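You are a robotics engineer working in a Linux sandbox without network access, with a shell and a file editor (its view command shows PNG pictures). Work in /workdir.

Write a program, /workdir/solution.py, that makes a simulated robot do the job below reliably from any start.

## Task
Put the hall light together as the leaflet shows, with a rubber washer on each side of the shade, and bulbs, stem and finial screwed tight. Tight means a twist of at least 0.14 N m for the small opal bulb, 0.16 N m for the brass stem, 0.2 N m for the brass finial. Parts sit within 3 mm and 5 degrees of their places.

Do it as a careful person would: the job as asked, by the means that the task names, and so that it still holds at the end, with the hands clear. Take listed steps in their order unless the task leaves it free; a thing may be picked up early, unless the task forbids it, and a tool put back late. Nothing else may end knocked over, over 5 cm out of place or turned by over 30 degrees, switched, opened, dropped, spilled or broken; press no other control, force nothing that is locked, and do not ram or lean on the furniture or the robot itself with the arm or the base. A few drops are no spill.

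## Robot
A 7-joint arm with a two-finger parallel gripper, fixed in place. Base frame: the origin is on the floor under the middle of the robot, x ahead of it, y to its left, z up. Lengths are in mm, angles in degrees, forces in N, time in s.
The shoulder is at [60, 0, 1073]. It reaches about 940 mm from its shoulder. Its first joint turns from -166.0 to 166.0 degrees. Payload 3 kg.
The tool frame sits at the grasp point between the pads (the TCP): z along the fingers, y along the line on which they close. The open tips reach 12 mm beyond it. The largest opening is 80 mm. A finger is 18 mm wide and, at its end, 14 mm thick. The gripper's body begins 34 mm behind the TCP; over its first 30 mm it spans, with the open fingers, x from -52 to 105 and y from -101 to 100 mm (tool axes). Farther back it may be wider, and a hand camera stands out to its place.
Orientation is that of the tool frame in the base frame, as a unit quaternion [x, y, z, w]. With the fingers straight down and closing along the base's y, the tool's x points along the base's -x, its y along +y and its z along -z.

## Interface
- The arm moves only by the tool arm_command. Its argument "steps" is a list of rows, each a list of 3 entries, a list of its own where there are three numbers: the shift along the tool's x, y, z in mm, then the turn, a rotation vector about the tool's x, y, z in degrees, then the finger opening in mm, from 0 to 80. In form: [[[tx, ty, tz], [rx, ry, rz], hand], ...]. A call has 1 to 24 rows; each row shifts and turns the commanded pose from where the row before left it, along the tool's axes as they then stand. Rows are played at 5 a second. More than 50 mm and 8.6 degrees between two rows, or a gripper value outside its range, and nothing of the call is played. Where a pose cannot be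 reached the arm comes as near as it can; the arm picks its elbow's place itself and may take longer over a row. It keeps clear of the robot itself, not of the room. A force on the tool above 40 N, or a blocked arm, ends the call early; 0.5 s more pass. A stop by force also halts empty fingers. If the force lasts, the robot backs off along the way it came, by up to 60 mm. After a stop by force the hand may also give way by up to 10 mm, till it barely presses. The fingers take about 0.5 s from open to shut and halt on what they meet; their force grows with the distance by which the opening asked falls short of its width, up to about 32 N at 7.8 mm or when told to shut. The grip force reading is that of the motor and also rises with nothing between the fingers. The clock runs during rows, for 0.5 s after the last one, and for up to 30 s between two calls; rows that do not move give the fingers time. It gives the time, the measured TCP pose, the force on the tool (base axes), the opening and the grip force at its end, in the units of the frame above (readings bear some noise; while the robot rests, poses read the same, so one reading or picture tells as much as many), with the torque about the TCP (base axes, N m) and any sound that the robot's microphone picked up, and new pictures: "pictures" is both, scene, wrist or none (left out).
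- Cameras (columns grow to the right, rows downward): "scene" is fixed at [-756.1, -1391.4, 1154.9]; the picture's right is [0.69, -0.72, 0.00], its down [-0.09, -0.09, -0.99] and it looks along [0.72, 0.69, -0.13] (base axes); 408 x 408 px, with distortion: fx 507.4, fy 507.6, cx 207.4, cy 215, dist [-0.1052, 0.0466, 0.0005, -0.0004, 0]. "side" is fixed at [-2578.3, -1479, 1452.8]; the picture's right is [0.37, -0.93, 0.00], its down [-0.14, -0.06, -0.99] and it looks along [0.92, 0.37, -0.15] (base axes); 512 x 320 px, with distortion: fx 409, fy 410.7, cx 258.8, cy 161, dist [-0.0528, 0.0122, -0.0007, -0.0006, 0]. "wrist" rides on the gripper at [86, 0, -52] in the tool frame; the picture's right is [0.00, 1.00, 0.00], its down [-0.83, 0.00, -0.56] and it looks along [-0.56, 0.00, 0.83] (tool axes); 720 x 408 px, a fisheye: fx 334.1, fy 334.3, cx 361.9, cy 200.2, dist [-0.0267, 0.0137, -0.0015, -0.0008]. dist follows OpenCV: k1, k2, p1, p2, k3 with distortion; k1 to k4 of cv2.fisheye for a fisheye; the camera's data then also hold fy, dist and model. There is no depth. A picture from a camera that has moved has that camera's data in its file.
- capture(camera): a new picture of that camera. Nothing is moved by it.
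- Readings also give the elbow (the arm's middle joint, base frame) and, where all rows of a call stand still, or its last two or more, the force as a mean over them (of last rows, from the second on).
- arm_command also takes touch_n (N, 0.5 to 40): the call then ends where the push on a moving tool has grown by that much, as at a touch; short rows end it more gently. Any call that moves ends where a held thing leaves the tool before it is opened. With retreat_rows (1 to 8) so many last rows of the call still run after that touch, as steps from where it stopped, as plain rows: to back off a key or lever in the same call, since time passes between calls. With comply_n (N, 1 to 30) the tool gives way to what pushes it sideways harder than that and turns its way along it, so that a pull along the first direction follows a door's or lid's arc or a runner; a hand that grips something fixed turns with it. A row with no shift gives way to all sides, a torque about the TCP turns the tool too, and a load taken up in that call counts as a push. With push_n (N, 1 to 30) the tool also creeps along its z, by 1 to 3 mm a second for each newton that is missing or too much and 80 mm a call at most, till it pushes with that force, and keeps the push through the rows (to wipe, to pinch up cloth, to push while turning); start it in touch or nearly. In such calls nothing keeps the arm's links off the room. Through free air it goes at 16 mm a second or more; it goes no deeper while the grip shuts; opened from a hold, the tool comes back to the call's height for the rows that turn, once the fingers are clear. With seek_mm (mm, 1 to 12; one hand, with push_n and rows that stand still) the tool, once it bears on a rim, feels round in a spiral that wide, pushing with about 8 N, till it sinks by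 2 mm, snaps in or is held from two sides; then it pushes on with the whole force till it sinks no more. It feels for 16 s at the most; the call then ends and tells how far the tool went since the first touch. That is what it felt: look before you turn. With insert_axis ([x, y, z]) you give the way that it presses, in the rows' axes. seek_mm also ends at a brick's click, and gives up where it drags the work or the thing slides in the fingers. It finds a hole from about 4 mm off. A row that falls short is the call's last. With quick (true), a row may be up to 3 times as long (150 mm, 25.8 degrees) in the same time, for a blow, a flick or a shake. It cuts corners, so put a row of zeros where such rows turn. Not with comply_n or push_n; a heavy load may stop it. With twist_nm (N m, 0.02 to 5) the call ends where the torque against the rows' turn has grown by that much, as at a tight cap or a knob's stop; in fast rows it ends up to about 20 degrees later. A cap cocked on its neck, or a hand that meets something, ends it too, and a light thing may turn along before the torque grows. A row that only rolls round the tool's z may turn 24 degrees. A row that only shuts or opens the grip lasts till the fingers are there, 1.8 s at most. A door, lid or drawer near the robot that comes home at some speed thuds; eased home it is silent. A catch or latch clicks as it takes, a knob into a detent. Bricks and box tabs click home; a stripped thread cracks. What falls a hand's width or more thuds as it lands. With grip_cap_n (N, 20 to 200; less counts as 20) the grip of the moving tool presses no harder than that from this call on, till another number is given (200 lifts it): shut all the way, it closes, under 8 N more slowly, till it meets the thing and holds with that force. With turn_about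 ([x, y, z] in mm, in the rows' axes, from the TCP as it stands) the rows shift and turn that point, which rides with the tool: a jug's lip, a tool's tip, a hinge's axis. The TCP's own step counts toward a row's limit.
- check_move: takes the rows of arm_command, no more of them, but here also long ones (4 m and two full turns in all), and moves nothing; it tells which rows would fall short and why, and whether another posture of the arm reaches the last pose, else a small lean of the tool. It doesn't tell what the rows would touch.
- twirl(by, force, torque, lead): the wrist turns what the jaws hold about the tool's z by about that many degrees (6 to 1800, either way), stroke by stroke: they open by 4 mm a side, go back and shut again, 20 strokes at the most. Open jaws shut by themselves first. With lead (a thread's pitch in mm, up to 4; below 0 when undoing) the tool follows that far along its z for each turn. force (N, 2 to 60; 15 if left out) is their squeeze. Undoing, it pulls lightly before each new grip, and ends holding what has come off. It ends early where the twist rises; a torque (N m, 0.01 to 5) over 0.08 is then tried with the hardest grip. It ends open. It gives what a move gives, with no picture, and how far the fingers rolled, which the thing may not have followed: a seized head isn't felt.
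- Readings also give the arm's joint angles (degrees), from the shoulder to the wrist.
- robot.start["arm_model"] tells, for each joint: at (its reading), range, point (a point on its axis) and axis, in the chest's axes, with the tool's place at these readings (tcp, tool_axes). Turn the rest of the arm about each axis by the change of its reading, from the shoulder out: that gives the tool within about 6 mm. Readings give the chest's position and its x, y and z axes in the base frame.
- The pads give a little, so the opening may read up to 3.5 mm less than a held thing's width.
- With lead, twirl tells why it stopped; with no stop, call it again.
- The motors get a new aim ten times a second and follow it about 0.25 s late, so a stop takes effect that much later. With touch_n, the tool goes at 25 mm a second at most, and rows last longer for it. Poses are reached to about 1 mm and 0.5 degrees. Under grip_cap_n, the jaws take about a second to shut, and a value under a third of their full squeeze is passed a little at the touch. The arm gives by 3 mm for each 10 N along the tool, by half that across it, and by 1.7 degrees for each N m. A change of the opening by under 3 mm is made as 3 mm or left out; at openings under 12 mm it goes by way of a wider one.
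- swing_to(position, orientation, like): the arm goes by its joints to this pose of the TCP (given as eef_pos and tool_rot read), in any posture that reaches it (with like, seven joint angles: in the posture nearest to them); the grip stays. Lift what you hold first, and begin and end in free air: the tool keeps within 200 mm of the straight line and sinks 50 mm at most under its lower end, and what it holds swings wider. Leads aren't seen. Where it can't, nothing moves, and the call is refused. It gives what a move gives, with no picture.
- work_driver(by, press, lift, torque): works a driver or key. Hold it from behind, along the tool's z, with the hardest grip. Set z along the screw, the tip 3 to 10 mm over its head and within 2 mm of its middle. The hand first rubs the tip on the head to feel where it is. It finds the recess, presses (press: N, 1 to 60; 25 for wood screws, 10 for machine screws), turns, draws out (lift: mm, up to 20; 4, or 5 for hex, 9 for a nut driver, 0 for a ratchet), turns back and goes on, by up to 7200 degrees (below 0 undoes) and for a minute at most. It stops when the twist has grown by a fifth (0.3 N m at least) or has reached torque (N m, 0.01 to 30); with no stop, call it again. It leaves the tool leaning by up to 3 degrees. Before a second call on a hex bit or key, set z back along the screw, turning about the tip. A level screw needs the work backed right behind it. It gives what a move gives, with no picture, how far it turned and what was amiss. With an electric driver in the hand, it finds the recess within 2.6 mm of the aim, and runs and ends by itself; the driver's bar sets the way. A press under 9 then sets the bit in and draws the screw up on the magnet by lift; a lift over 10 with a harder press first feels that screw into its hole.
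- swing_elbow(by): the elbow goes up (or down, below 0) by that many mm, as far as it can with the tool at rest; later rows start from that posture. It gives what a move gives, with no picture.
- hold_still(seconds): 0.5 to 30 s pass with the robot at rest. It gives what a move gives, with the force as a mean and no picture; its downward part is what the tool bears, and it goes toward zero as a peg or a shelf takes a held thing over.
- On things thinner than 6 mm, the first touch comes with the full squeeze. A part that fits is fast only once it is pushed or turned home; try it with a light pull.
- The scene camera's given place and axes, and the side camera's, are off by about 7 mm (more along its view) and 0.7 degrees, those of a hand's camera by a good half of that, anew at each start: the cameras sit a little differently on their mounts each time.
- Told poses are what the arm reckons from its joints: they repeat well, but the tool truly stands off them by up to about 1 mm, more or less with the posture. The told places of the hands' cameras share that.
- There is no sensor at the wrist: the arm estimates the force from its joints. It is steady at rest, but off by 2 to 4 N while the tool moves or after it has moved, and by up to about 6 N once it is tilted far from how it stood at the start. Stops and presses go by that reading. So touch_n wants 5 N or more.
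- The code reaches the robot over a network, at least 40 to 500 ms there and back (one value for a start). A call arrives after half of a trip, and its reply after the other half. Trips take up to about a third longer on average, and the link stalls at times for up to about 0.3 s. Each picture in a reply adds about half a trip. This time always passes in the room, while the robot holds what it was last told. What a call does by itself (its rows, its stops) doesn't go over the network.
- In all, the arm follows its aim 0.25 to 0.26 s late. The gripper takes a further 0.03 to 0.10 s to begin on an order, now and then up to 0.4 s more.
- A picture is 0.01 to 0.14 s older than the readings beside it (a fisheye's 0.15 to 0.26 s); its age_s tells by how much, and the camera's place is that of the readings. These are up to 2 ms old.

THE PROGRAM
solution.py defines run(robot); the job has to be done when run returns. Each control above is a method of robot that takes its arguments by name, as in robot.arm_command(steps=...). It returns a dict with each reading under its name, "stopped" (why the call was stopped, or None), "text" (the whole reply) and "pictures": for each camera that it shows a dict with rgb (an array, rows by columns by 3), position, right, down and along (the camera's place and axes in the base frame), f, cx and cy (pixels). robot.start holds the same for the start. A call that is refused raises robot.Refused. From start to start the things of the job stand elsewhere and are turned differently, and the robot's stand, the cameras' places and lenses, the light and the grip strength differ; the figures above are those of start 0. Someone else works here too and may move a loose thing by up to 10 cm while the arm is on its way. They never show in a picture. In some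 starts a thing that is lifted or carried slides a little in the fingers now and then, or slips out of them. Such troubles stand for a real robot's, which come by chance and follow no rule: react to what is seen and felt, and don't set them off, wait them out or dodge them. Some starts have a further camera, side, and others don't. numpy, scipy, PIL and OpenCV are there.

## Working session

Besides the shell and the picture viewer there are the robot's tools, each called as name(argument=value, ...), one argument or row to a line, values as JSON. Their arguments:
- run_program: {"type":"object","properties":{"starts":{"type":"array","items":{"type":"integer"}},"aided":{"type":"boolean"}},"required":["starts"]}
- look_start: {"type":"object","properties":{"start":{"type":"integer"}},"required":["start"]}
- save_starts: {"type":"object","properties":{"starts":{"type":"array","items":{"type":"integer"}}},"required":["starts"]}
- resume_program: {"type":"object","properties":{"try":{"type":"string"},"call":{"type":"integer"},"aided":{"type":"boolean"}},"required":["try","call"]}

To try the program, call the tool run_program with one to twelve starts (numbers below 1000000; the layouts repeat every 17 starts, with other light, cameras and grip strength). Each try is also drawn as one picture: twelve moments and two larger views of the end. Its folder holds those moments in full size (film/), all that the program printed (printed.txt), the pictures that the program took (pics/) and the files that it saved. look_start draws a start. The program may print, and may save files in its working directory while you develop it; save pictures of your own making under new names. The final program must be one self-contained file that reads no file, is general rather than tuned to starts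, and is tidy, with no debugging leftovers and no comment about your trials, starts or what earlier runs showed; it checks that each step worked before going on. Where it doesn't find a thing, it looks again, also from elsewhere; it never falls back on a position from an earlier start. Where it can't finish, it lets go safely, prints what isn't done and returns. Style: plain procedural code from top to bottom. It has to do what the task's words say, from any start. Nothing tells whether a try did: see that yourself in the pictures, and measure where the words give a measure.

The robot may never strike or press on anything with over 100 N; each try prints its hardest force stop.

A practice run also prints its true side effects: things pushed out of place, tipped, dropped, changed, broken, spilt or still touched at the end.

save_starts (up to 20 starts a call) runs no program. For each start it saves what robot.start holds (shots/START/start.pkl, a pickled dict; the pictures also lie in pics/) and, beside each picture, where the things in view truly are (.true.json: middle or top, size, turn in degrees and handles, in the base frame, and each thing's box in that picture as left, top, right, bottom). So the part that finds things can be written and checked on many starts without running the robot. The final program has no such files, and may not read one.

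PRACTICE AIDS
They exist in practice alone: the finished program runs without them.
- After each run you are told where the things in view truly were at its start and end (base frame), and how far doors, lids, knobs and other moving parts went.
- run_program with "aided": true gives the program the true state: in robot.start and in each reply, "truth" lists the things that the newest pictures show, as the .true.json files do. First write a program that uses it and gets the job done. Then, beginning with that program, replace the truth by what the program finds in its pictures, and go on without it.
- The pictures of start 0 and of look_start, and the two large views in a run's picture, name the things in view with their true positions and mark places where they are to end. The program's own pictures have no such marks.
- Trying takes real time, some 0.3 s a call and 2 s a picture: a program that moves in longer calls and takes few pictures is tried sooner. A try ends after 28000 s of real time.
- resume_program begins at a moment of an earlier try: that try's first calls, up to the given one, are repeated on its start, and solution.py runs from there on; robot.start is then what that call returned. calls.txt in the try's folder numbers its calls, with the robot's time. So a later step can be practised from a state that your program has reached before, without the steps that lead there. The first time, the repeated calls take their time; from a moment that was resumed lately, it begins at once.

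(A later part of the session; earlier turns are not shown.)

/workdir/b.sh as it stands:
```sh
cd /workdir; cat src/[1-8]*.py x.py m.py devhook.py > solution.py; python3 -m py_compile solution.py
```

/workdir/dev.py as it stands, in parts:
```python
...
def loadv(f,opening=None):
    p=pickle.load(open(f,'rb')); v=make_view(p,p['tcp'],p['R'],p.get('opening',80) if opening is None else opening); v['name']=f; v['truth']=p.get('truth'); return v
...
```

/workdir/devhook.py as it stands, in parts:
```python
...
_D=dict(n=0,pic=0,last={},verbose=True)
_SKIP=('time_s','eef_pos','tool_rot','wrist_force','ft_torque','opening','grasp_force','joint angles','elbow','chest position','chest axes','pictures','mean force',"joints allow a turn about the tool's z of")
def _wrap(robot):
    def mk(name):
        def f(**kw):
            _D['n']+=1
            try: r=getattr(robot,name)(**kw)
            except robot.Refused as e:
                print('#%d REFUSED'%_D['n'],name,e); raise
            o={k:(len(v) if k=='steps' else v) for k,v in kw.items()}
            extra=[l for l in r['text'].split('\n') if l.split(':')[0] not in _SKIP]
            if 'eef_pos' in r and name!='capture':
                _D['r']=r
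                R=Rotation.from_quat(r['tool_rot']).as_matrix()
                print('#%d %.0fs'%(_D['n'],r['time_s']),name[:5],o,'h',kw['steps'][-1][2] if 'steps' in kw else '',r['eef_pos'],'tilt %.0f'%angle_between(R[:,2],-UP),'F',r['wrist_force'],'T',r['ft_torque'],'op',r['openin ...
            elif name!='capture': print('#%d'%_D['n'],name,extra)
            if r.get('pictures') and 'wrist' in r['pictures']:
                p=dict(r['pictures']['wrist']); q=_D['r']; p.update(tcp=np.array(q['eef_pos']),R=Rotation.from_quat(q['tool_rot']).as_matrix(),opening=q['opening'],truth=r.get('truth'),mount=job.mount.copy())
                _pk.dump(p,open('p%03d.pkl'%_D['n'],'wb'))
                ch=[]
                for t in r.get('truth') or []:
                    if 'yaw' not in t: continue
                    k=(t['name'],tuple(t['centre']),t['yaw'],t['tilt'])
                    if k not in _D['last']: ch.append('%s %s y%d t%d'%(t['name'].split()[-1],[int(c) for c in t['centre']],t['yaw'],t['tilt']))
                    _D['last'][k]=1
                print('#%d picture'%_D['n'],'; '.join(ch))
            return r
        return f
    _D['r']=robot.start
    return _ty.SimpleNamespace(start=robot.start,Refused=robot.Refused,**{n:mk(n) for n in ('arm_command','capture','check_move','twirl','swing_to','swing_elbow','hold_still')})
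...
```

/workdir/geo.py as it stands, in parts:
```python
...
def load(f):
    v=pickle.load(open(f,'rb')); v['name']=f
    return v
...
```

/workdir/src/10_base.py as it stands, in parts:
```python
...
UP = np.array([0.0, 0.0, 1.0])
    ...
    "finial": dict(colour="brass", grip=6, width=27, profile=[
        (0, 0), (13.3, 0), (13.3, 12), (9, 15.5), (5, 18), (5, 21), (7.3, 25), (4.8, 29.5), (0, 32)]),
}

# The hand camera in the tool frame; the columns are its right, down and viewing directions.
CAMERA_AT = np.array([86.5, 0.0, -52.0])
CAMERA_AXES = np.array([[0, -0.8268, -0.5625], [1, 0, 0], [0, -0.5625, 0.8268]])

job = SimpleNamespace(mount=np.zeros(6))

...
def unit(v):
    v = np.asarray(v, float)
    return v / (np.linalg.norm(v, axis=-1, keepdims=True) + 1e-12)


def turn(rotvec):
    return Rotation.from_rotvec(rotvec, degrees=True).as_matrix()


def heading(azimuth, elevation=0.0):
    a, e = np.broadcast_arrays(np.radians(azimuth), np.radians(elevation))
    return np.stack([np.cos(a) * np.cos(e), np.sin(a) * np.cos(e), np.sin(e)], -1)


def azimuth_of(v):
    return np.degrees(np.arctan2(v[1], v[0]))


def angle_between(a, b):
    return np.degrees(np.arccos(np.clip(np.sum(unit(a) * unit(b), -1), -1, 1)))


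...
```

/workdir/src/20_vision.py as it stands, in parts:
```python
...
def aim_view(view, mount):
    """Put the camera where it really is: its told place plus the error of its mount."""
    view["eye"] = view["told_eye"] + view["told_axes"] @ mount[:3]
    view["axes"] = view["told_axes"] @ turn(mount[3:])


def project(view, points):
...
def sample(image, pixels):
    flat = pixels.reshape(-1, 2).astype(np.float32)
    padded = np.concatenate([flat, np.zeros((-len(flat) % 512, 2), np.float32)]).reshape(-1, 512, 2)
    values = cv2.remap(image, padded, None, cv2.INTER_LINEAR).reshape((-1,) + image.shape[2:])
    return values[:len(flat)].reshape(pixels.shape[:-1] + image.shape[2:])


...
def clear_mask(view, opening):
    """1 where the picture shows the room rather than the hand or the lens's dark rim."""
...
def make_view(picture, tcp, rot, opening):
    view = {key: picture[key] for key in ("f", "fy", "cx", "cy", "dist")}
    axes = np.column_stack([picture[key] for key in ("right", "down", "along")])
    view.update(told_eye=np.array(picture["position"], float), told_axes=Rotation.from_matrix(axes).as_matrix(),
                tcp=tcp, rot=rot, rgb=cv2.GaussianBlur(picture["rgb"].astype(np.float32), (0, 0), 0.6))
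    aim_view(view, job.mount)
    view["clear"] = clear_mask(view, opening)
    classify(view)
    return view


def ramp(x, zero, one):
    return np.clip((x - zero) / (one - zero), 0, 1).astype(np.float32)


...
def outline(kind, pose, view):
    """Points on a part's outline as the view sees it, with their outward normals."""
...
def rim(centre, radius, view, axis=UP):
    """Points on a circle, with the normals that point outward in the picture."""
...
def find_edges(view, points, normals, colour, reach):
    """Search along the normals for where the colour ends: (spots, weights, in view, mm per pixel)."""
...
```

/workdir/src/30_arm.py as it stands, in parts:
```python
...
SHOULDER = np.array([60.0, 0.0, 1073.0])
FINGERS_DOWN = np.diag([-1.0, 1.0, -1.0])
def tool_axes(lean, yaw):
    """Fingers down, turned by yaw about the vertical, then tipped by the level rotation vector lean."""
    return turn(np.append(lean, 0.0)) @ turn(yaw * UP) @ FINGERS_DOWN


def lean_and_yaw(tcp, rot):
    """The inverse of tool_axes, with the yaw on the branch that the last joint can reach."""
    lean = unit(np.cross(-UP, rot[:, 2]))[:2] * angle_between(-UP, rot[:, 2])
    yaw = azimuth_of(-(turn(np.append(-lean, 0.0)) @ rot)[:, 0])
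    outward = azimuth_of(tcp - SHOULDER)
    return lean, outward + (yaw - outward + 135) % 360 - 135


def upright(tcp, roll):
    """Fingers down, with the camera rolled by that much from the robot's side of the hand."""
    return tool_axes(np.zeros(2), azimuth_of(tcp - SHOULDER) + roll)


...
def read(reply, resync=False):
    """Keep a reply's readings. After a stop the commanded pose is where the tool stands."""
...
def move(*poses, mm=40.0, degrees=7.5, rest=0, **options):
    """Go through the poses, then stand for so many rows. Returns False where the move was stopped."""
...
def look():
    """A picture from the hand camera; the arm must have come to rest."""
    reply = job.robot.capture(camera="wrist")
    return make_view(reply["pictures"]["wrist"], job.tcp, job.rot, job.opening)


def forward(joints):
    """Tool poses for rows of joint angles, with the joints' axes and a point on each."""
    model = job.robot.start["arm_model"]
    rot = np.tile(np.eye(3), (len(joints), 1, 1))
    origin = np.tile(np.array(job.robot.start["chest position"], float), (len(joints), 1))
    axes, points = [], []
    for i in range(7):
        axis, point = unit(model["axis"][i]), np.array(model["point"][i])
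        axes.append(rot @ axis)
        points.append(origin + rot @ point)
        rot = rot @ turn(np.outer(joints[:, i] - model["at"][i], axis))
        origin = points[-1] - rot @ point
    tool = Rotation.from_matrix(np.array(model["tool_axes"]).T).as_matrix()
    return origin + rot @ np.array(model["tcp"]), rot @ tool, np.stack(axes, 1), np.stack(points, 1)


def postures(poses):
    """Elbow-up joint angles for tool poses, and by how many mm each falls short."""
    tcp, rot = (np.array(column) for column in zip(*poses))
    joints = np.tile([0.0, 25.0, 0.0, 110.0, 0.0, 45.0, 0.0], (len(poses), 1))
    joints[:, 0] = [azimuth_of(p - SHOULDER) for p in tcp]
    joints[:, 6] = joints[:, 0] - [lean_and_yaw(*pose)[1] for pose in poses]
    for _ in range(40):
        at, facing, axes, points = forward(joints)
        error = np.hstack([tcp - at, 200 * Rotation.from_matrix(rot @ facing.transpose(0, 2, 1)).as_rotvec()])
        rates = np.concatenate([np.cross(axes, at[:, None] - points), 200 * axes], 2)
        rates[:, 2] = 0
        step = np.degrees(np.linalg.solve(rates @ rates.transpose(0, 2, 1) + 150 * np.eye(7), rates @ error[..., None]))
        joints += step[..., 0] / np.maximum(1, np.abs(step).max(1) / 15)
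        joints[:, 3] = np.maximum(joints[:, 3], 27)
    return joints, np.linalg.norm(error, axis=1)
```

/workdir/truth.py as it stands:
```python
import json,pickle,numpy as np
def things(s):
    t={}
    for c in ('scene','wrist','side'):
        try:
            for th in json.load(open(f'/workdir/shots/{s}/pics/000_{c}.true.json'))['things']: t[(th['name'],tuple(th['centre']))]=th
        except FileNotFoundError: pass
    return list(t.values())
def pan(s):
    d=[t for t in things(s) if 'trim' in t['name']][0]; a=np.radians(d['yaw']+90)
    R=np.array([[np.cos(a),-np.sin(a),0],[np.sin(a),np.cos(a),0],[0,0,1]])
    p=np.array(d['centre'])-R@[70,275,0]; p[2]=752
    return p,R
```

View /workdir/v/a.png

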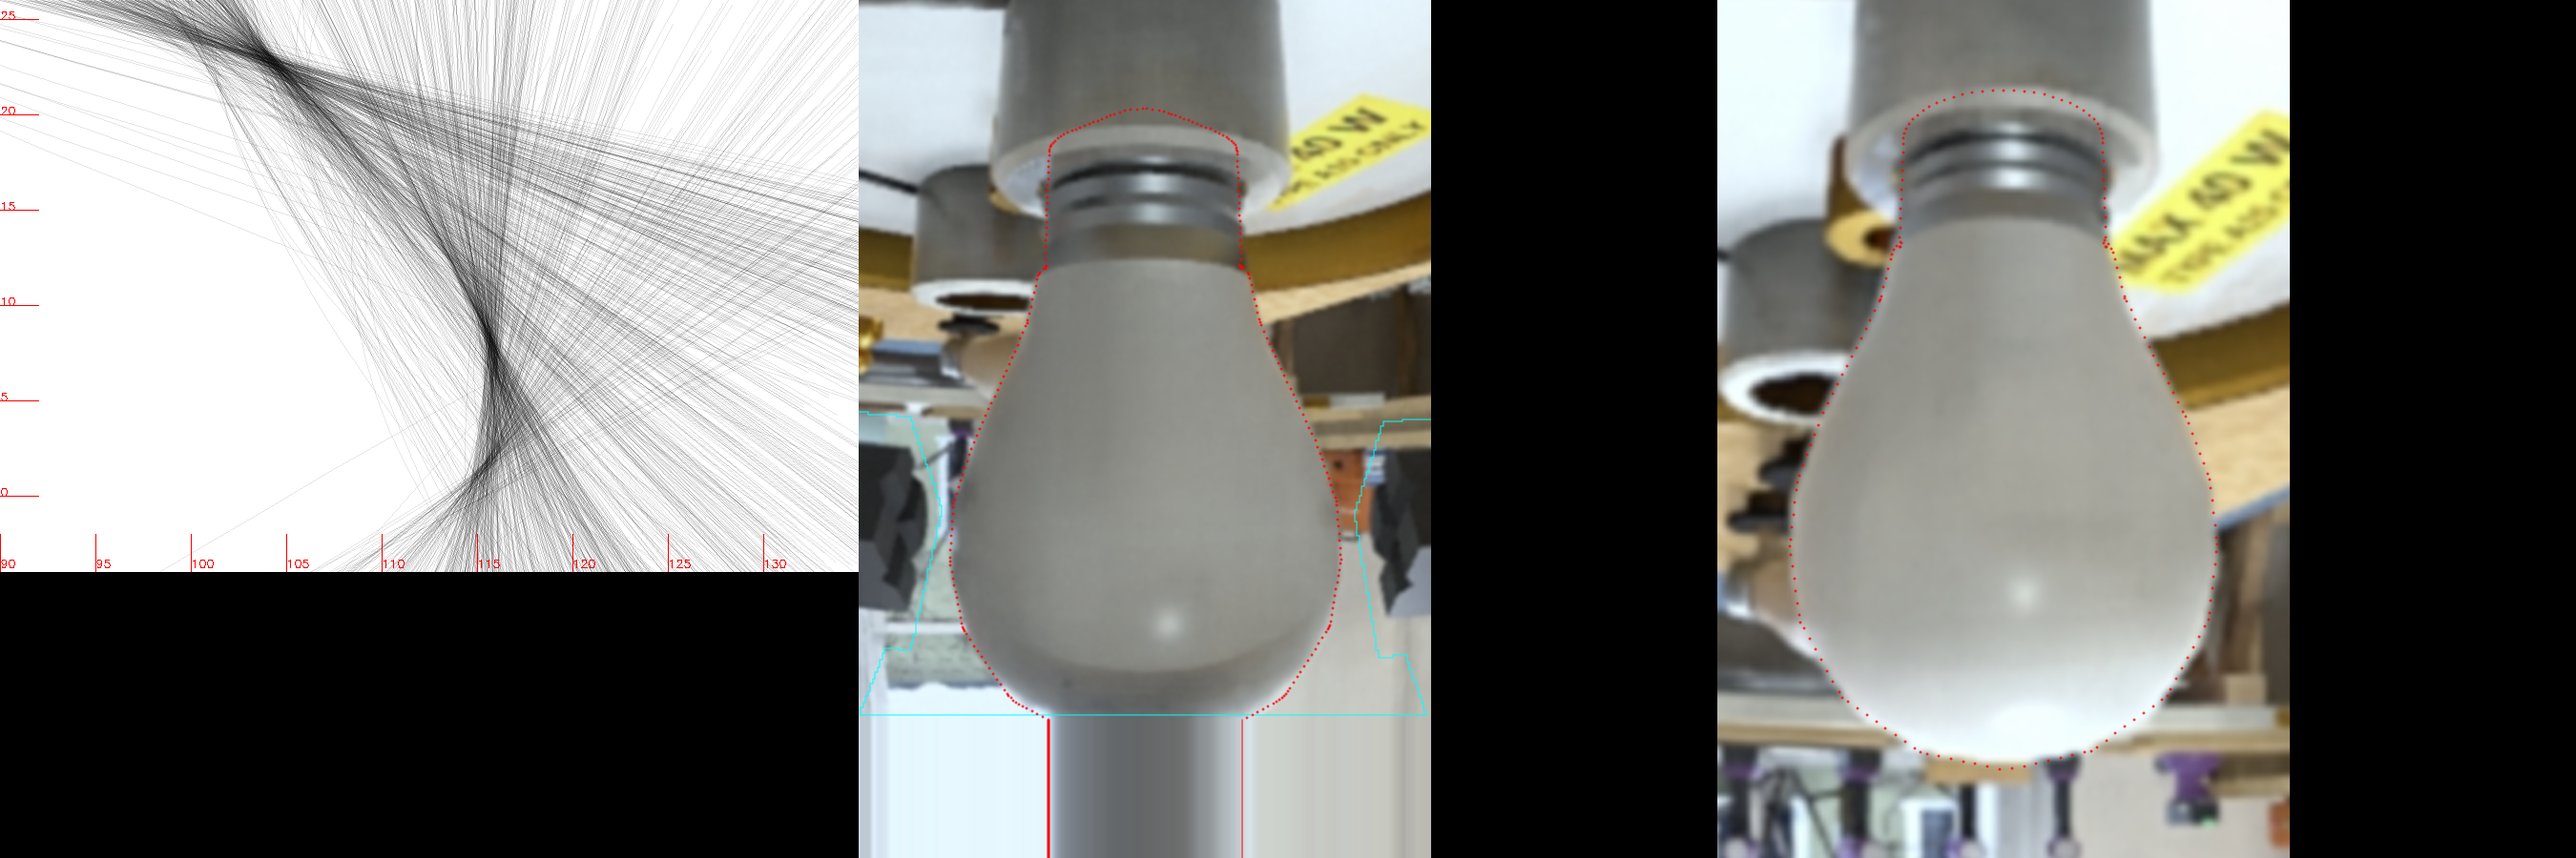

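```bash
cd /workdir && python3 - <<'EOF'
s=open('src/10_base.py').read()
s=s.replace('''(4.8, 29.5), (0, 32)]),
}''','''(4.8, 29.5), (0, 32)]),
    "pan": dict(colour="brass", grip=10, profile=[
        (0, 0), (114.3, 0), (115.6, 3), (115.6, 7.5), (112, 14), (104, 22.7), (0, 22.7)]),
}

# Holes in the pan's frame: the middle of the mouth and its radius.
SOCKETS = [(np.array([0.0, 45.0, 34.0]), 13.2), (np.array([0.0, -45.0, 34.0]), 13.2)]
BOSS = (np.array([0.0, 0.0, 22.0]), 5.1)''')
open('src/10_base.py','w').write(s)
s=open('src/20_vision.py').read()
s=s.replace('''    view["clear"] = clear_mask(view, opening)
''','''    view["clear"] = view["free"] = clear_mask(view, opening)
''')
open('src/20_vision.py','w').write(s)
EOF
cat > src/40_pan.py <<'EOF'


# ---------------------------------------------------------------- finding the pan and the board

def top_views(views, points, colours):
    """For each colour class, how much of it the views agree on at these points of a level grid."""
    totals, weights = np.zeros((len(colours),) + points.shape[:-1], np.float32), 1e-4
    for view in views:
        pixels = project(view, points)
        ray = view["eye"] - points
        weight = sample(view["free"], pixels) * (300 * ray[..., 2] / np.sum(ray * ray, -1)) ** 2
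        totals += [weight * sample(view[colour], pixels) for colour in colours]
        weights = weights + weight
    return (totals / weights).astype(np.float32)


def level_grid(x, y, z=0.0):
    return np.stack(np.broadcast_arrays(*np.meshgrid(x, y, indexing="ij"), z), -1).astype(np.float32)


def matching(image, mask):
    return cv2.filter2D(image, -1, (mask / mask.sum()).astype(np.float32), borderType=cv2.BORDER_CONSTANT)


def spot_pan(views, heights):
    """The best place for a brass ring of the pan's size, and how well it fits."""
    radius = np.linalg.norm(level_grid(np.arange(-144, 145, 4), np.arange(-144, 145, 4)), axis=2)
    best, place = 0.0, None
    for height in heights:
        grid = level_grid(np.arange(-200, 1050, 4), np.arange(-950, 950, 4), height + 12)
        brass, white = top_views(views, grid, ("brass", "white"))
        score = (matching(brass, abs(radius - 107) < 7) - matching(brass, (radius > 122) & (radius < 140))
                 - matching(brass, (radius > 70) & (radius < 92))) * ramp(matching(white, radius < 90), 0, 0.4)
        if score.max() > best:
            best, place = score.max(), grid[np.unravel_index(score.argmax(), score.shape)] - 12 * UP
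    return place, best


def spot_sockets(views, centre):
    """The turn of the pan that puts its sockets on dark spots and its label on a yellow one."""
    yaws = np.arange(0.0, 360.0, 2.0)
    patch = level_grid([-5, 0, 5], [-5, 0, 5]).reshape(-1, 3)

    def seen(colour, spot):
        points = centre + (spot + patch) @ turn(np.outer(yaws, UP)).transpose(0, 2, 1)
        return top_views(views, points, (colour,))[0].mean(1)

    return yaws[np.argmax(sum(seen("dark", spot) for spot, _ in SOCKETS) + seen("brass", np.array([-55, 0, 4])))]


def fit_pan(views, centre, yaw, holes, calibrate=False, reaches=(10, 7, 5, 3, 2, 2)):
    """Fit the pan's outline and its open holes, and the camera's mount too if asked.

    Returns the pan's centre and turn, and the share of those edges in view that were found.
    """
    start = np.concatenate([centre, [yaw], job.mount])
    slack = np.array([30, 30, 20, 20, 4, 4, 4, 0.5, 0.5, 0.5] if calibrate else [30, 30, 0.05, 20] + [1e-3] * 6)
    state, quality = start, 0.0

    def misses(state):
        rows = []
        for view, local, pixels, normals, _ in edges:
            aim_view(view, state[4:])
            rows.append(np.sum((project(view, state[:3] + local @ turn(state[3] * UP).T) - pixels) * normals, 1))
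        return np.concatenate(rows)

    for reach in reaches:
        axes, edges, seen = turn(state[3] * UP), [], 0
        for view in views:
            aim_view(view, state[4:])
            points, normals = outline("pan", (state[:3], UP), view)
            lines = [(points[::4], normals[::4], "brass", 0.15 if holes else 1.0)]
            lines += [(*rim(state[:3] + axes @ spot, radius, view), "dark", radius / 13) for spot, radius in holes]
            for points, normals, colour, worth in lines:
                spots, weights, visible, _ = find_edges(view, points, normals, colour, reach)
                across = unit(project(view, points + normals) - project(view, points))
                edges.append((view, (points - state[:3]) @ axes, project(view, spots), across, worth * weights * visible))
                seen += worth * visible.sum()
        weights = np.concatenate([edge[-1] for edge in edges])
        for _ in range(4):
            now = misses(state)
            rates = np.column_stack([(misses(state + 0.01 * step) - now) / 0.01 for step in np.eye(10)])
            trust = weights / (1 + (now / (0.4 * reach)) ** 2) ** 2
            state = state - np.linalg.solve((rates.T * trust) @ rates + np.diag(3 / slack ** 2),
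                                            (rates.T * trust) @ now + 3 * (state - start) / slack ** 2)
        quality = np.sum(weights * (np.abs(misses(state)) < 1.3)) / max(seen, 30)
    if calibrate:
        job.mount = state[4:]
    return state[:3], state[3], quality
EOF
cat > t6.py <<'EOF'
from dev import *
from truth import pan
for s in range(17):
    st=pickle.load(open(f'shots/{s}/start.pkl','rb')); t=time.time()
    v=make_view(st['pictures']['wrist'],np.array(st['eef_pos']),Rotation.from_quat(st['tool_rot']).as_matrix(),80)
    c,q=spot_pan([v],np.arange(690,830,20)); print(s,c-pan(s)[0],round(q,2),round(time.time()-t,1))
vs=[loadv(f) for f in sorted(glob.glob('runs/004_start4/c*.pkl'))][:17]
for i,v in enumerate(vs): print(i,v['tcp'],lean_and_yaw(v['tcp'],v['rot']))
c=np.array([543,217,756.]); y=spot_sockets(vs[:3],c); t=time.time()
print(y,fit_pan(vs,c,y,SOCKETS+[BOSS],True),job.mount,time.time()-t)
EOF
python3 t6.py
```

```text
0 [-5.05 -3.04 -2.  ] 0.79 0.2
1 [-2. -2. -2.] 0.93 0.2
2 [ 2.  0. -2.] 0.73 0.2
3 [-2.  2. -2.] 0.86 0.2
4 [ 0. -2. -2.] 0.88 0.2
5 [-8.  4. -2.] 0.67 0.2
6 [-12.  -2.  -2.] 0.87 0.2
7 [  9.04  -5.05 -22.  ] 0.84 0.2
8 [ 8. -4. -2.] 0.81 0.2
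9 [ 0. -2. -2.] 0.86 0.2
10 [ 48.  -6. -22.] 0.41 0.2
11 [ 8. 10. -2.] 0.75 0.2
12 [ 0.  6. -2.] 0.88 0.2
13 [-4.  0. -2.] 0.91 0.2
14 [-5.05 -4.04 -2.  ] 0.83 0.2
15 [ 0. -6. -2.] 0.93 0.2
16 [-4.  4. -2.] 0.24 0.2
0 [520.2 250.1 929.9] (array([ 0., -0.]), np.float64(0.0))
1 [520.1 299.9 900.4] (array([-0.16,  0.04]), np.float64(59.745642091991726))
2 [519.8 299.7 900.5] (array([0.21, 0.14]), np.float64(120.25435790800833))
3 [520.1 299.1 900.6] (array([-0.  , -0.23]), np.float64(-0.11459152082900914))
4 [540.2 280.7 899.6] (array([-0.06, -0.1 ]), np.float64(-59.9021652824608))
5 [539.4 330.3 900.9] (array([-0.16,  0.04]), np.float64(239.90216528246083))
6 [540.8 329.6 900. ] (array([ 0., -0.]), np.float64(-60.10064659587481))
7 [519.8 450.4 880.6] (array([0.34, 0.12]), np.float64(0.22918281247558525))
8 [440.1 399.8 849.2] (array([ 0.  , -0.23]), np.float64(0.11459152082900914))
9 [439.5 420.  820.5] (array([-0.35,  0.07]), np.float64(-60.25720047970526))
10 [441.1 419.4 879.8] (array([0.23, 0.11]), np.float64(0.0))
11 [585.3 518.7 822.2] (array([  5.35, -17.48]), np.float64(16.65410138330273))
12 [543.9 506.2 833.7] (array([  8.76, -28.93]), np.float64(16.914814667081686))
13 [429.5 383.7 836.8] (array([ -0.34, -10.55]), np.float64(0.0))
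14 [482.2 577.2 844.5] (array([0.76, 1.85]), np.float64(-18.415938107438862))
15 [367.  340.6 844. ] (array([-1.53, -4.88]), np.float64(-16.698380181222888))
16 [477.1 221.4 861.7] (array([ -0.01, -24.96]), np.float64(-0.5870417857126711))
356.0 (array([540.41, 220.62, 751.73]), np.float64(360.1006174003786), np.float64(0.9698556755241291)) [ 1.79  1.51  1.19 -0.    0.2  -0.35] 0.9397866725921631
```

```bash
cd /workdir && python3 - <<'EOF'
s=open('src/30_arm.py').read()
a=s.index('def forward(joints)')
s=s[:a]+'''def forward(joints):
    """Tool poses for rows of joint angles, with the joints' axes and a point on each."""
    model = job.robot.start["arm_model"]
    rot = np.tile(np.eye(3), (len(joints), 1, 1))
    origin = np.tile(np.array(job.robot.start["chest position"], float), (len(joints), 1))
    axes, points = [], []
    for i in range(7):
        axis, point = unit(model["axis"][i]), np.array(model["point"][i])
        spin, angle = np.cross(np.eye(3), axis), np.radians(joints[:, i, None, None] - model["at"][i])
        axes.append(rot @ axis)
        points.append(origin + rot @ point)
        rot = rot @ (np.eye(3) + np.sin(angle) * spin + (1 - np.cos(angle)) * (spin @ spin))
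        origin = points[-1] - rot @ point
    tool = Rotation.from_matrix(np.array(model["tool_axes"]).T).as_matrix()
    return origin + rot @ np.array(model["tcp"]), rot @ tool, np.stack(axes, 1), np.stack(points, 1)


def postures(poses):
    """Elbow-up joint angles for tool poses, and by how many mm each falls short."""
    tcp, rot = (np.array(column) for column in zip(*poses))
    joints = np.tile([0.0, 25.0, 0.0, 110.0, 0.0, 45.0, 0.0], (len(poses), 1))
    joints[:, 0] = azimuth_of(tcp - SHOULDER)
    joints[:, 6] = joints[:, 0] - lean_and_yaw(tcp, rot)[1]
    for _ in range(24):
        at, facing, axes, points = forward(joints)
        error = np.hstack([tcp - at, 100 * np.cross(facing, rot, axis=1).sum(2)])
        rates = np.concatenate([np.cross(axes, at[:, None] - points), 200 * axes], 2)
        rates[:, 2] = 0
        normal = rates @ rates.transpose(0, 2, 1) + 100 * np.eye(7)
        step = np.degrees(np.linalg.solve(normal, rates @ error[..., None])[..., 0])
        joints += step / np.maximum(1, np.abs(step).max(1, keepdims=True) / 20)
        joints[:, 3] = np.maximum(joints[:, 3], 27)
    return joints, np.linalg.norm(error, axis=1)


def strain(poses):
    """For each tool pose, 0 where the arm takes it with ease, 10 and more where it should not try."""
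    joints, short = postures(poses)
    elbow, twist, bend, roll = joints[:, 3:].T
    excess = np.array([(45 - elbow) / 10, (elbow - 160) / 4, (np.abs(twist) - 70) / 14, (14 - bend) / 6,
                       (roll - 70) / 10, (-175 - roll) / 8, (short - 1) / 0.5])
    return np.minimum(np.sum(np.maximum(excess, 0) ** 2, 0), 100)


def raise_elbow():
    """Twirling winds the elbow aside; swing it back up. The hand must be in free air."""
    if abs(job.reply["joint angles"][2]) > 20:
        tcp, rot = job.aim
        try:
            read(job.robot.swing_to(position=tcp.tolist(), orientation=Rotation.from_matrix(rot).as_quat().tolist(),
                                    like=postures([job.aim])[0][0].tolist()), resync=True)
        except job.robot.Refused:
            read(job.robot.swing_elbow(by=100), resync=True)
'''
s=s.replace('''    return turn(np.append(lean, 0.0)) @ turn(yaw * UP) @ FINGERS_DOWN''','''    return turn(lean) @ turn(np.multiply.outer(yaw, UP)) @ FINGERS_DOWN''')
a=s.index('    lean = unit(np.cross(-UP'); b=s.index('    outward = azimuth_of')
s=s[:a]+'''    lean = unit(np.cross(-UP, rot[..., 2])) * angle_between(-UP, rot[..., 2])[..., None]
    yaw = azimuth_of(-(turn(-lean) @ rot)[..., 0])
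'''+s[b:]
s=s.replace('tool_axes(np.zeros(2), az','tool_axes(np.zeros(3), az')
open('src/30_arm.py','w').write(s)
s=open('src/10_base.py').read()
s=s.replace('np.arctan2(v[1], v[0])','np.arctan2(v[..., 1], v[..., 0])')
open('src/10_base.py','w').write(s)
EOF
cat >> src/40_pan.py <<'EOF'


def watching(target, rot, height):
    """The pose with these tool axes, this high over the target, that has it in the middle of the picture."""
    tcp, ray = target - rot @ CAMERA_AT, rot @ CAMERA_AXES[:, 2]
    return tcp + ray * (target[2] + height - tcp[2]) / ray[2], rot


def look_from(pose):
    if not move(pose, rest=2):
        raise RuntimeError("the arm was stopped on its way to a viewpoint")
    return look()


def find_pan():
    """Find the pan, and learn from several sides of it how the camera really sits on the hand."""
    views = [make_view(job.robot.start["pictures"]["wrist"], job.tcp, job.rot, job.opening)]
    heights = SHOULDER[2] - np.arange(220, 441, 20)
    centre, score = spot_pan(views, heights)
    for azimuth in (20, -25, -65, 60):
        if score < 0.55:
            tcp = SHOULDER + 400 * heading(azimuth)
            views.append(look_from((tcp, upright(tcp, 0))))
            centre, score = spot_pan(views, heights)
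    if score < 0.3:
        raise RuntimeError("the pan is nowhere to be seen")
    views = [look_from(watching(centre, upright(centre, roll), 250)) for roll in (0, 70)]
    centre, _ = spot_pan(views, centre[2] + np.arange(-40, 41, 8))
    centre, yaw, _ = fit_pan(views, centre, spot_sockets(views, centre), SOCKETS + [BOSS], reaches=(10, 7, 5))
    stations = [(90, 35, 160), (170, 0, 150), (170, 30, 170), (110, 0, 125), (30, 0, 125), (-55, 0, 125), (-40, 30, 160)]
    poses = [watching(centre, upright(centre, roll) @ turn([0, pitch, 0]), height) for roll, pitch, height in stations]
    views += [look_from(pose) for pose, cost in zip(poses, strain(poses)) if cost < 3]
    job.pan, job.pan_yaw, quality = fit_pan(views, centre, yaw, SOCKETS + [BOSS], calibrate=True)
    if quality < 0.6:
        raise RuntimeError("the pan's sockets can't be made out")
    job.board, job.board_axes = job.pan, turn(job.pan_yaw * UP)


def overview():
    """Pictures of the whole board from high above."""
    views = []
    for a, b, facing in ((-250, -200, 0), (-250, 110, 0), (-250, 300, 20), (-40, 130, 90), (-40, -110, 90)):
        yaw = azimuth_of(job.board_axes[:, 0]) + facing
        out = job.board + job.board_axes @ [a, b, 0] + CAMERA_AT[0] * heading(yaw) - SHOULDER
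        tcp = SHOULDER + heading(azimuth_of(out)) * np.clip(np.hypot(*out[:2]), 330, 700) + (out[2] + 270) * UP
        views.append(look_from((tcp, tool_axes(np.zeros(3), yaw))))
    return views
EOF
cat > t6.py <<'EOF'
from dev import *
from types import SimpleNamespace as NS
job.robot=NS(start=pickle.load(open('shots/4/start.pkl','rb')))
p=np.array([540,220,900.]); R=upright(p,0)@turn([0,35,0]); print(R, R@CAMERA_AT)
rng=np.random.default_rng(0)
poses=[(np.array([rng.uniform(300,700),rng.uniform(-300,500),800.]),None) for i in range(1000)]
poses=[(p,upright(p,rng.uniform(-100,200))@turn([0,rng.uniform(-45,45),0])) for p,_ in poses]
t=time.time(); j,s=postures(poses); print(time.time()-t,(s<1).mean(),(s<.05).mean(),(strain(poses)<3).mean())
print(postures([(np.array([538.5,216.1,961.5]),upright(p,0))]))
EOF
python3 t6.py
```

```text
[[-0.74 -0.42 -0.52]
 [-0.34  0.91 -0.24]
 [ 0.57  0.   -0.82]] [-37.3  -17.1   92.21]
0.07131052017211914 0.986 0.985 0.732
(array([[ 24.3 ,   4.5 ,   0.  , 130.51,  -0.01,  44.99,  -0.32]]), array([0.]))
```

```bash
cd /workdir && cat > x.py <<'EOF'
def begin(robot):
    job.robot=robot; job.hand=80 if robot.start['opening']>78 else round(robot.start['opening']); read(robot.start,True)
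    if robot.start['grasp_force']>10: job.hand=0
EOF
cat > m.py <<'EOF'
def run(robot):
    begin(robot)
    _D['verbose']=False
    find_pan()
    views=overview()
    _pk.dump(dict(pan=job.pan,yaw=job.pan_yaw,mount=job.mount),open('cal.pkl','wb'))
    print('PAN',job.pan,job.pan_yaw,job.mount)
EOF
python3 - <<'EOF'
s=open('/workdir/devhook.py').read()
s=s.replace("""def _wrap(robot):
""","""def _log(*a):
    with open('log.txt','a') as f: print(*a,file=f)
def _wrap(robot):
    print=_log
""")
open('/workdir/devhook.py','w').write(s)
EOF
sh b.sh
```

```text
(no output)
```

run_program(
  starts=[0,1,2,3,4,5,6,7,8],
  aided=true,
)

```text
start 0: the program ran to its end; ended at 38 s after 26 calls; force stops 0; side effects: none; picture: runs/019_start0/film.png
truly, at the start (base frame, mm): rubber shade washer middle [686.0, -35.0, 762.0], turned -135.0 degrees; stepped glass shade middle [331.0, -424.0, 811.0], turned -15.0 degrees; rubber shade washer middle [735.0, 14.0, 762.0], turned -135.0 degrees; brass trim disc middle [817.0, -46.0, 765.0], turned -135.0 degrees; small opal bulb middle [522.0, 9.0, 772.0], turned 58.0 degrees; small opal bulb middle [715.0, 139.0, 771.0], turned 104.0 degrees; brass stem middle [755.0, -137.0, 764.0], turned -71.0 degrees; brass finial middle [622.0, 74.0, 768.0], turned 98.0 degrees
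truly, at the end (base frame, mm): rubber shade washer middle [686.0, -35.0, 762.0], turned -135.0 degrees; stepped glass shade middle [331.0, -424.0, 811.0], turned -15.0 degrees; rubber shade washer middle [735.0, 14.0, 762.0], turned -135.0 degrees; brass trim disc middle [817.0, -46.0, 765.0], turned -135.0 degrees; small opal bulb middle [522.0, 9.0, 772.0], turned 58.0 degrees; small opal bulb middle [715.0, 139.0, 771.0], turned 104.0 degrees; brass stem middle [755.0, -137.0, 764.0], turned -71.0 degrees; brass finial middle [622.0, 74.0, 768.0], turned 98.0 degrees; hall light pan middle [573.0, -191.0, 769.0], turned -135.0 degrees; hall light board middle [552.0, -170.0, 763.0], turned -135.0 degrees; hall light leaflet middle [783.0, -367.0, 873.0], turned -136.0 degrees
PAN [ 572.23 -190.38  752.15] 315.01005952739183 [-3.99 -1.34  3.7  -0.52  0.33 -0.25]

start 1: the program ran to its end; ended at 44 s after 26 calls; force stops 0; side effects: none; picture: runs/019_start1/film.png
truly, at the start (base frame, mm): rubber shade washer middle [560.0, 410.0, 762.0], turned -90.0 degrees; stepped glass shade middle [511.0, -47.0, 811.0], turned 150.0 degrees; rubber shade washer middle [560.0, 480.0, 762.0], turned -90.0 degrees; brass trim disc middle [660.0, 495.0, 765.0], turned -90.0 degrees; small opal bulb middle [404.0, 322.0, 771.0], turned -175.0 degrees; small opal bulb middle [510.0, 622.0, 772.0], turned -58.0 degrees; brass stem middle [400.0, 385.0, 758.0], turned 162.0 degrees; brass finial middle [662.0, 596.0, 768.0], turned -161.0 degrees; hall light board middle [560.0, 220.0, 763.0], turned -90.0 degrees; hall light pan middle [590.0, 220.0, 769.0], turned -90.0 degrees
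truly, at the end (base frame, mm): rubber shade washer middle [560.0, 410.0, 762.0], turned -90.0 degrees; stepped glass shade middle [511.0, -47.0, 811.0], turned 150.0 degrees; rubber shade washer middle [560.0, 480.0, 762.0], turned -90.0 degrees; brass trim disc middle [660.0, 495.0, 765.0], turned -90.0 degrees; small opal bulb middle [404.0, 322.0, 771.0], turned -175.0 degrees; small opal bulb middle [510.0, 622.0, 772.0], turned -58.0 degrees; brass stem middle [400.0, 385.0, 758.0], turned 162.0 degrees; brass finial middle [662.0, 596.0, 768.0], turned -161.0 degrees; hall light pan middle [590.0, 220.0, 769.0], turned -90.0 degrees; hall light board middle [560.0, 220.0, 763.0], turned -90.0 degrees; hall light leaflet middle [881.0, 141.0, 873.0], turned -90.0 degrees
PAN [588.88 219.82 751.8 ] 360.31058701712846 [-0.11 -2.88  2.02 -0.26  0.1  -0.24]

start 2: the program ran to its end; ended at 51 s after 28 calls; force stops 0; side effects: none; picture: runs/019_start2/film.png
truly, at the start (base frame, mm): rubber shade washer middle [660.0, 460.0, 762.0], turned -90.0 degrees; stepped glass shade middle [665.0, -48.0, 811.0], turned -147.0 degrees; rubber shade washer middle [660.0, 530.0, 762.0], turned -90.0 degrees; brass trim disc middle [760.0, 545.0, 765.0], turned -90.0 degrees; small opal bulb middle [510.0, 439.0, 772.0], turned -69.0 degrees; small opal bulb middle [635.0, 676.0, 772.0], turned -14.0 degrees; brass stem middle [590.0, 457.0, 764.0], turned -14.0 degrees; brass finial middle [566.0, 602.0, 768.0], turned 104.0 degrees; hall light board middle [660.0, 270.0, 763.0], turned -90.0 degrees; hall light pan middle [690.0, 270.0, 769.0], turned -90.0 degrees
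truly, at the end (base frame, mm): rubber shade washer middle [660.0, 460.0, 762.0], turned -90.0 degrees; stepped glass shade middle [665.0, -48.0, 811.0], turned -147.0 degrees; rubber shade washer middle [660.0, 530.0, 762.0], turned -90.0 degrees; brass trim disc middle [760.0, 545.0, 765.0], turned -90.0 degrees; small opal bulb middle [510.0, 439.0, 772.0], turned -69.0 degrees; small opal bulb middle [635.0, 676.0, 772.0], turned -14.0 degrees; brass stem middle [590.0, 457.0, 764.0], turned -14.0 degrees; brass finial middle [566.0, 602.0, 768.0], turned 104.0 degrees; hall light pan middle [690.0, 270.0, 769.0], turned -90.0 degrees; hall light board middle [660.0, 270.0, 763.0], turned -90.0 degrees; hall light leaflet middle [999.0, 267.0, 873.0], turned -93.0 degrees
PAN [689.68 270.24 751.78] 0.3054967524423782 [ 2.23 -1.98  5.03  0.26  0.22  0.18]

start 3: the program ran to its end; ended at 49 s after 26 calls; force stops 0; side effects: none; picture: runs/019_start3/film.png
truly, at the start (base frame, mm): rubber shade washer middle [560.0, 410.0, 762.0], turned -90.0 degrees; stepped glass shade middle [521.0, -87.0, 811.0], turned -155.0 degrees; rubber shade washer middle [560.0, 480.0, 762.0], turned -90.0 degrees; brass trim disc middle [660.0, 495.0, 765.0], turned -90.0 degrees; small opal bulb middle [383.0, 406.0, 769.0], turned -150.0 degrees; small opal bulb middle [513.0, 582.0, 772.0], turned 43.0 degrees; brass stem middle [644.0, 372.0, 764.0], turned -88.0 degrees; brass finial middle [536.0, 675.0, 751.0], turned -170.0 degrees; hall light board middle [560.0, 220.0, 763.0], turned -90.0 degrees; hall light pan middle [590.0, 220.0, 769.0], turned -90.0 degrees
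truly, at the end (base frame, mm): rubber shade washer middle [560.0, 410.0, 762.0], turned -90.0 degrees; stepped glass shade middle [521.0, -87.0, 811.0], turned -155.0 degrees; rubber shade washer middle [560.0, 480.0, 762.0], turned -90.0 degrees; brass trim disc middle [660.0, 495.0, 765.0], turned -90.0 degrees; small opal bulb middle [383.0, 406.0, 769.0], turned -150.0 degrees; small opal bulb middle [513.0, 582.0, 772.0], turned 43.0 degrees; brass stem middle [644.0, 372.0, 764.0], turned -88.0 degrees; brass finial middle [536.0, 675.0, 751.0], turned -170.0 degrees; hall light pan middle [590.0, 220.0, 769.0], turned -90.0 degrees; hall light board middle [560.0, 220.0, 763.0], turned -90.0 degrees; hall light leaflet middle [858.0, 195.0, 873.0], turned -91.0 degrees
PAN [589.55 219.83 752.02] 359.9608145258693 [-0.98 -0.98 -2.63  0.03 -0.02  0.06]

start 4: the program ran to its end; ended at 38 s after 26 calls; force stops 0; side effects: none; picture: runs/019_start4/film.png
truly, at the start (base frame, mm): rubber shade washer middle [510.0, 410.0, 762.0], turned -90.0 degrees; stepped glass shade middle [518.0, -67.0, 811.0], turned -56.0 degrees; rubber shade washer middle [510.0, 480.0, 762.0], turned -90.0 degrees; brass trim disc middle [610.0, 495.0, 765.0], turned -90.0 degrees; small opal bulb middle [370.0, 340.0, 772.0], turned 113.0 degrees; small opal bulb middle [478.0, 578.0, 772.0], turned 87.0 degrees; brass stem middle [441.0, 384.0, 764.0], turned 165.0 degrees; brass finial middle [564.0, 551.0, 768.0], turned -109.0 degrees; hall light pan middle [540.0, 220.0, 769.0], turned -90.0 degrees; hall light board middle [510.0, 220.0, 763.0], turned -90.0 degrees
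truly, at the end (base frame, mm): rubber shade washer middle [510.0, 410.0, 762.0], turned -90.0 degrees; stepped glass shade middle [518.0, -67.0, 811.0], turned -56.0 degrees; rubber shade washer middle [510.0, 480.0, 762.0], turned -90.0 degrees; brass trim disc middle [610.0, 495.0, 765.0], turned -90.0 degrees; small opal bulb middle [370.0, 340.0, 772.0], turned 113.0 degrees; small opal bulb middle [478.0, 578.0, 772.0], turned 87.0 degrees; brass stem middle [441.0, 384.0, 764.0], turned 165.0 degrees; brass finial middle [564.0, 551.0, 768.0], turned -109.0 degrees; hall light pan middle [540.0, 220.0, 769.0], turned -90.0 degrees; hall light board middle [510.0, 220.0, 763.0], turned -90.0 degrees; hall light leaflet middle [828.0, 205.0, 873.0], turned -86.0 degrees
PAN [540.33 220.51 751.77] 359.8593779550646 [ 1.7   2.02  1.3   0.14  0.24 -0.17]

start 5: the program ran to its end; ended at 49 s after 26 calls; force stops 0; side effects: none; picture: runs/019_start5/film.png
truly, at the start (base frame, mm): rubber shade washer middle [510.0, 460.0, 762.0], turned -90.0 degrees; stepped glass shade middle [559.0, 19.0, 811.0], turned -112.0 degrees; rubber shade washer middle [510.0, 530.0, 762.0], turned -90.0 degrees; brass trim disc middle [610.0, 545.0, 765.0], turned -90.0 degrees; small opal bulb middle [343.0, 397.0, 770.0], turned -176.0 degrees; small opal bulb middle [550.0, 733.0, 759.0], turned -162.0 degrees; brass stem middle [353.0, 322.0, 761.0], turned -174.0 degrees; brass finial middle [503.0, 588.0, 768.0], turned -109.0 degrees
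truly, at the end (base frame, mm): rubber shade washer middle [510.0, 460.0, 762.0], turned -90.0 degrees; stepped glass shade middle [559.0, 19.0, 811.0], turned -112.0 degrees; rubber shade washer middle [510.0, 530.0, 762.0], turned -90.0 degrees; brass trim disc middle [610.0, 545.0, 765.0], turned -90.0 degrees; small opal bulb middle [343.0, 397.0, 770.0], turned -176.0 degrees; small opal bulb middle [550.0, 733.0, 759.0], turned -162.0 degrees; brass stem middle [353.0, 322.0, 761.0], turned -174.0 degrees; brass finial middle [503.0, 588.0, 768.0], turned -109.0 degrees; hall light pan middle [540.0, 270.0, 769.0], turned -90.0 degrees; hall light board middle [510.0, 270.0, 763.0], turned -90.0 degrees; hall light leaflet middle [830.0, 210.0, 873.0], turned -80.0 degrees
PAN [538.97 270.35 751.57] 360.0815368643202 [-1.68  2.87 -0.81 -0.08 -0.16 -0.29]

start 6: the program ran to its end; ended at 44 s after 26 calls; force stops 0; side effects: none; picture: runs/019_start6/film.png
truly, at the start (base frame, mm): rubber shade washer middle [610.0, 410.0, 762.0], turned -90.0 degrees; stepped glass shade middle [621.0, -73.0, 811.0], turned 143.0 degrees; rubber shade washer middle [610.0, 480.0, 762.0], turned -90.0 degrees; brass trim disc middle [710.0, 495.0, 765.0], turned -90.0 degrees; small opal bulb middle [459.0, 257.0, 771.0], turned 166.0 degrees; small opal bulb middle [675.0, 622.0, 772.0], turned -103.0 degrees; brass stem middle [542.0, 424.0, 764.0], turned 66.0 degrees; brass finial middle [616.0, 526.0, 768.0], turned -170.0 degrees; hall light board middle [610.0, 220.0, 763.0], turned -90.0 degrees; hall light pan middle [640.0, 220.0, 769.0], turned -90.0 degrees
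truly, at the end (base frame, mm): rubber shade washer middle [610.0, 410.0, 762.0], turned -90.0 degrees; stepped glass shade middle [621.0, -73.0, 811.0], turned 143.0 degrees; rubber shade washer middle [610.0, 480.0, 762.0], turned -90.0 degrees; brass trim disc middle [710.0, 495.0, 765.0], turned -90.0 degrees; small opal bulb middle [459.0, 257.0, 771.0], turned 166.0 degrees; small opal bulb middle [675.0, 622.0, 772.0], turned -103.0 degrees; brass stem middle [542.0, 424.0, 764.0], turned 66.0 degrees; brass finial middle [616.0, 526.0, 768.0], turned -170.0 degrees; hall light pan middle [640.0, 220.0, 769.0], turned -90.0 degrees; hall light board middle [610.0, 220.0, 763.0], turned -90.0 degrees; hall light leaflet middle [898.0, 153.0, 873.0], turned -90.0 degrees
PAN [639.36 220.33 751.56] -0.08859587661728957 [ 0.23  5.19  1.5  -0.25  0.11 -0.34]

start 7: the program ran to its end; ended at 43 s after 26 calls; force stops 0; side effects: none; picture: runs/019_start7/film.png
truly, at the start (base frame, mm): rubber shade washer middle [248.0, 544.0, 765.0], turned -44.0 degrees; stepped glass shade middle [614.0, 156.0, 811.0], turned -135.0 degrees; rubber shade washer middle [198.0, 594.0, 762.0], turned -45.0 degrees; brass trim disc middle [258.0, 675.0, 765.0], turned -45.0 degrees; small opal bulb middle [128.0, 436.0, 772.0], turned 172.0 degrees; small opal bulb middle [161.0, 656.0, 772.0], turned 91.0 degrees; brass stem middle [308.0, 556.0, 767.0], turned -63.0 degrees; brass finial middle [99.0, 627.0, 768.0], turned 122.0 degrees; hall light board middle [382.0, 410.0, 763.0], turned -45.0 degrees; hall light pan middle [403.0, 431.0, 769.0], turned -45.0 degrees
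truly, at the end (base frame, mm): rubber shade washer middle [248.0, 544.0, 765.0], turned -44.0 degrees; stepped glass shade middle [614.0, 156.0, 811.0], turned -135.0 degrees; rubber shade washer middle [198.0, 594.0, 762.0], turned -45.0 degrees; brass trim disc middle [258.0, 675.0, 765.0], turned -45.0 degrees; small opal bulb middle [128.0, 436.0, 772.0], turned 172.0 degrees; small opal bulb middle [161.0, 656.0, 772.0], turned 91.0 degrees; brass stem middle [308.0, 556.0, 767.0], turned -63.0 degrees; brass finial middle [99.0, 627.0, 768.0], turned 122.0 degrees; hall light pan middle [403.0, 431.0, 769.0], turned -45.0 degrees; hall light board middle [382.0, 410.0, 763.0], turned -45.0 degrees; hall light leaflet middle [621.0, 650.0, 873.0], turned -47.0 degrees
PAN [403.09 431.87 751.34] 45.09693774098249 [ 2.15 -0.42 -8.35 -0.54  0.04  0.33]

start 8: the program ran to its end; ended at 40 s after 26 calls; force stops 0; side effects: none; picture: runs/019_start8/film.png
truly, at the start (base frame, mm): rubber shade washer middle [510.0, 560.0, 762.0], turned -90.0 degrees; stepped glass shade middle [519.0, 52.0, 811.0], turned -81.0 degrees; rubber shade washer middle [510.0, 630.0, 762.0], turned -90.0 degrees; brass trim disc middle [610.0, 645.0, 765.0], turned -90.0 degrees; small opal bulb middle [410.0, 560.0, 792.0], turned -90.0 degrees; small opal bulb middle [406.0, 707.0, 773.0], turned 46.0 degrees; brass stem middle [575.0, 572.0, 764.0], turned 108.0 degrees; brass finial middle [467.0, 709.0, 768.0], turned -26.0 degrees
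truly, at the end (base frame, mm): rubber shade washer middle [510.0, 560.0, 762.0], turned -90.0 degrees; stepped glass shade middle [519.0, 52.0, 811.0], turned -81.0 degrees; rubber shade washer middle [510.0, 630.0, 762.0], turned -90.0 degrees; brass trim disc middle [610.0, 645.0, 765.0], turned -90.0 degrees; small opal bulb middle [410.0, 560.0, 792.0], turned -90.0 degrees; small opal bulb middle [406.0, 707.0, 773.0], turned 46.0 degrees; brass stem middle [575.0, 572.0, 764.0], turned 108.0 degrees; brass finial middle [467.0, 709.0, 768.0], turned -26.0 degrees; hall light pan middle [540.0, 370.0, 769.0], turned -90.0 degrees; hall light board middle [510.0, 370.0, 763.0], turned -90.0 degrees; hall light leaflet middle [824.0, 402.0, 873.0], turned -83.0 degrees
PAN [540.22 370.9  751.4 ] -0.17550032821277034 [ 2.57  2.38 -0.63  0.45  0.08 -0.51]
```

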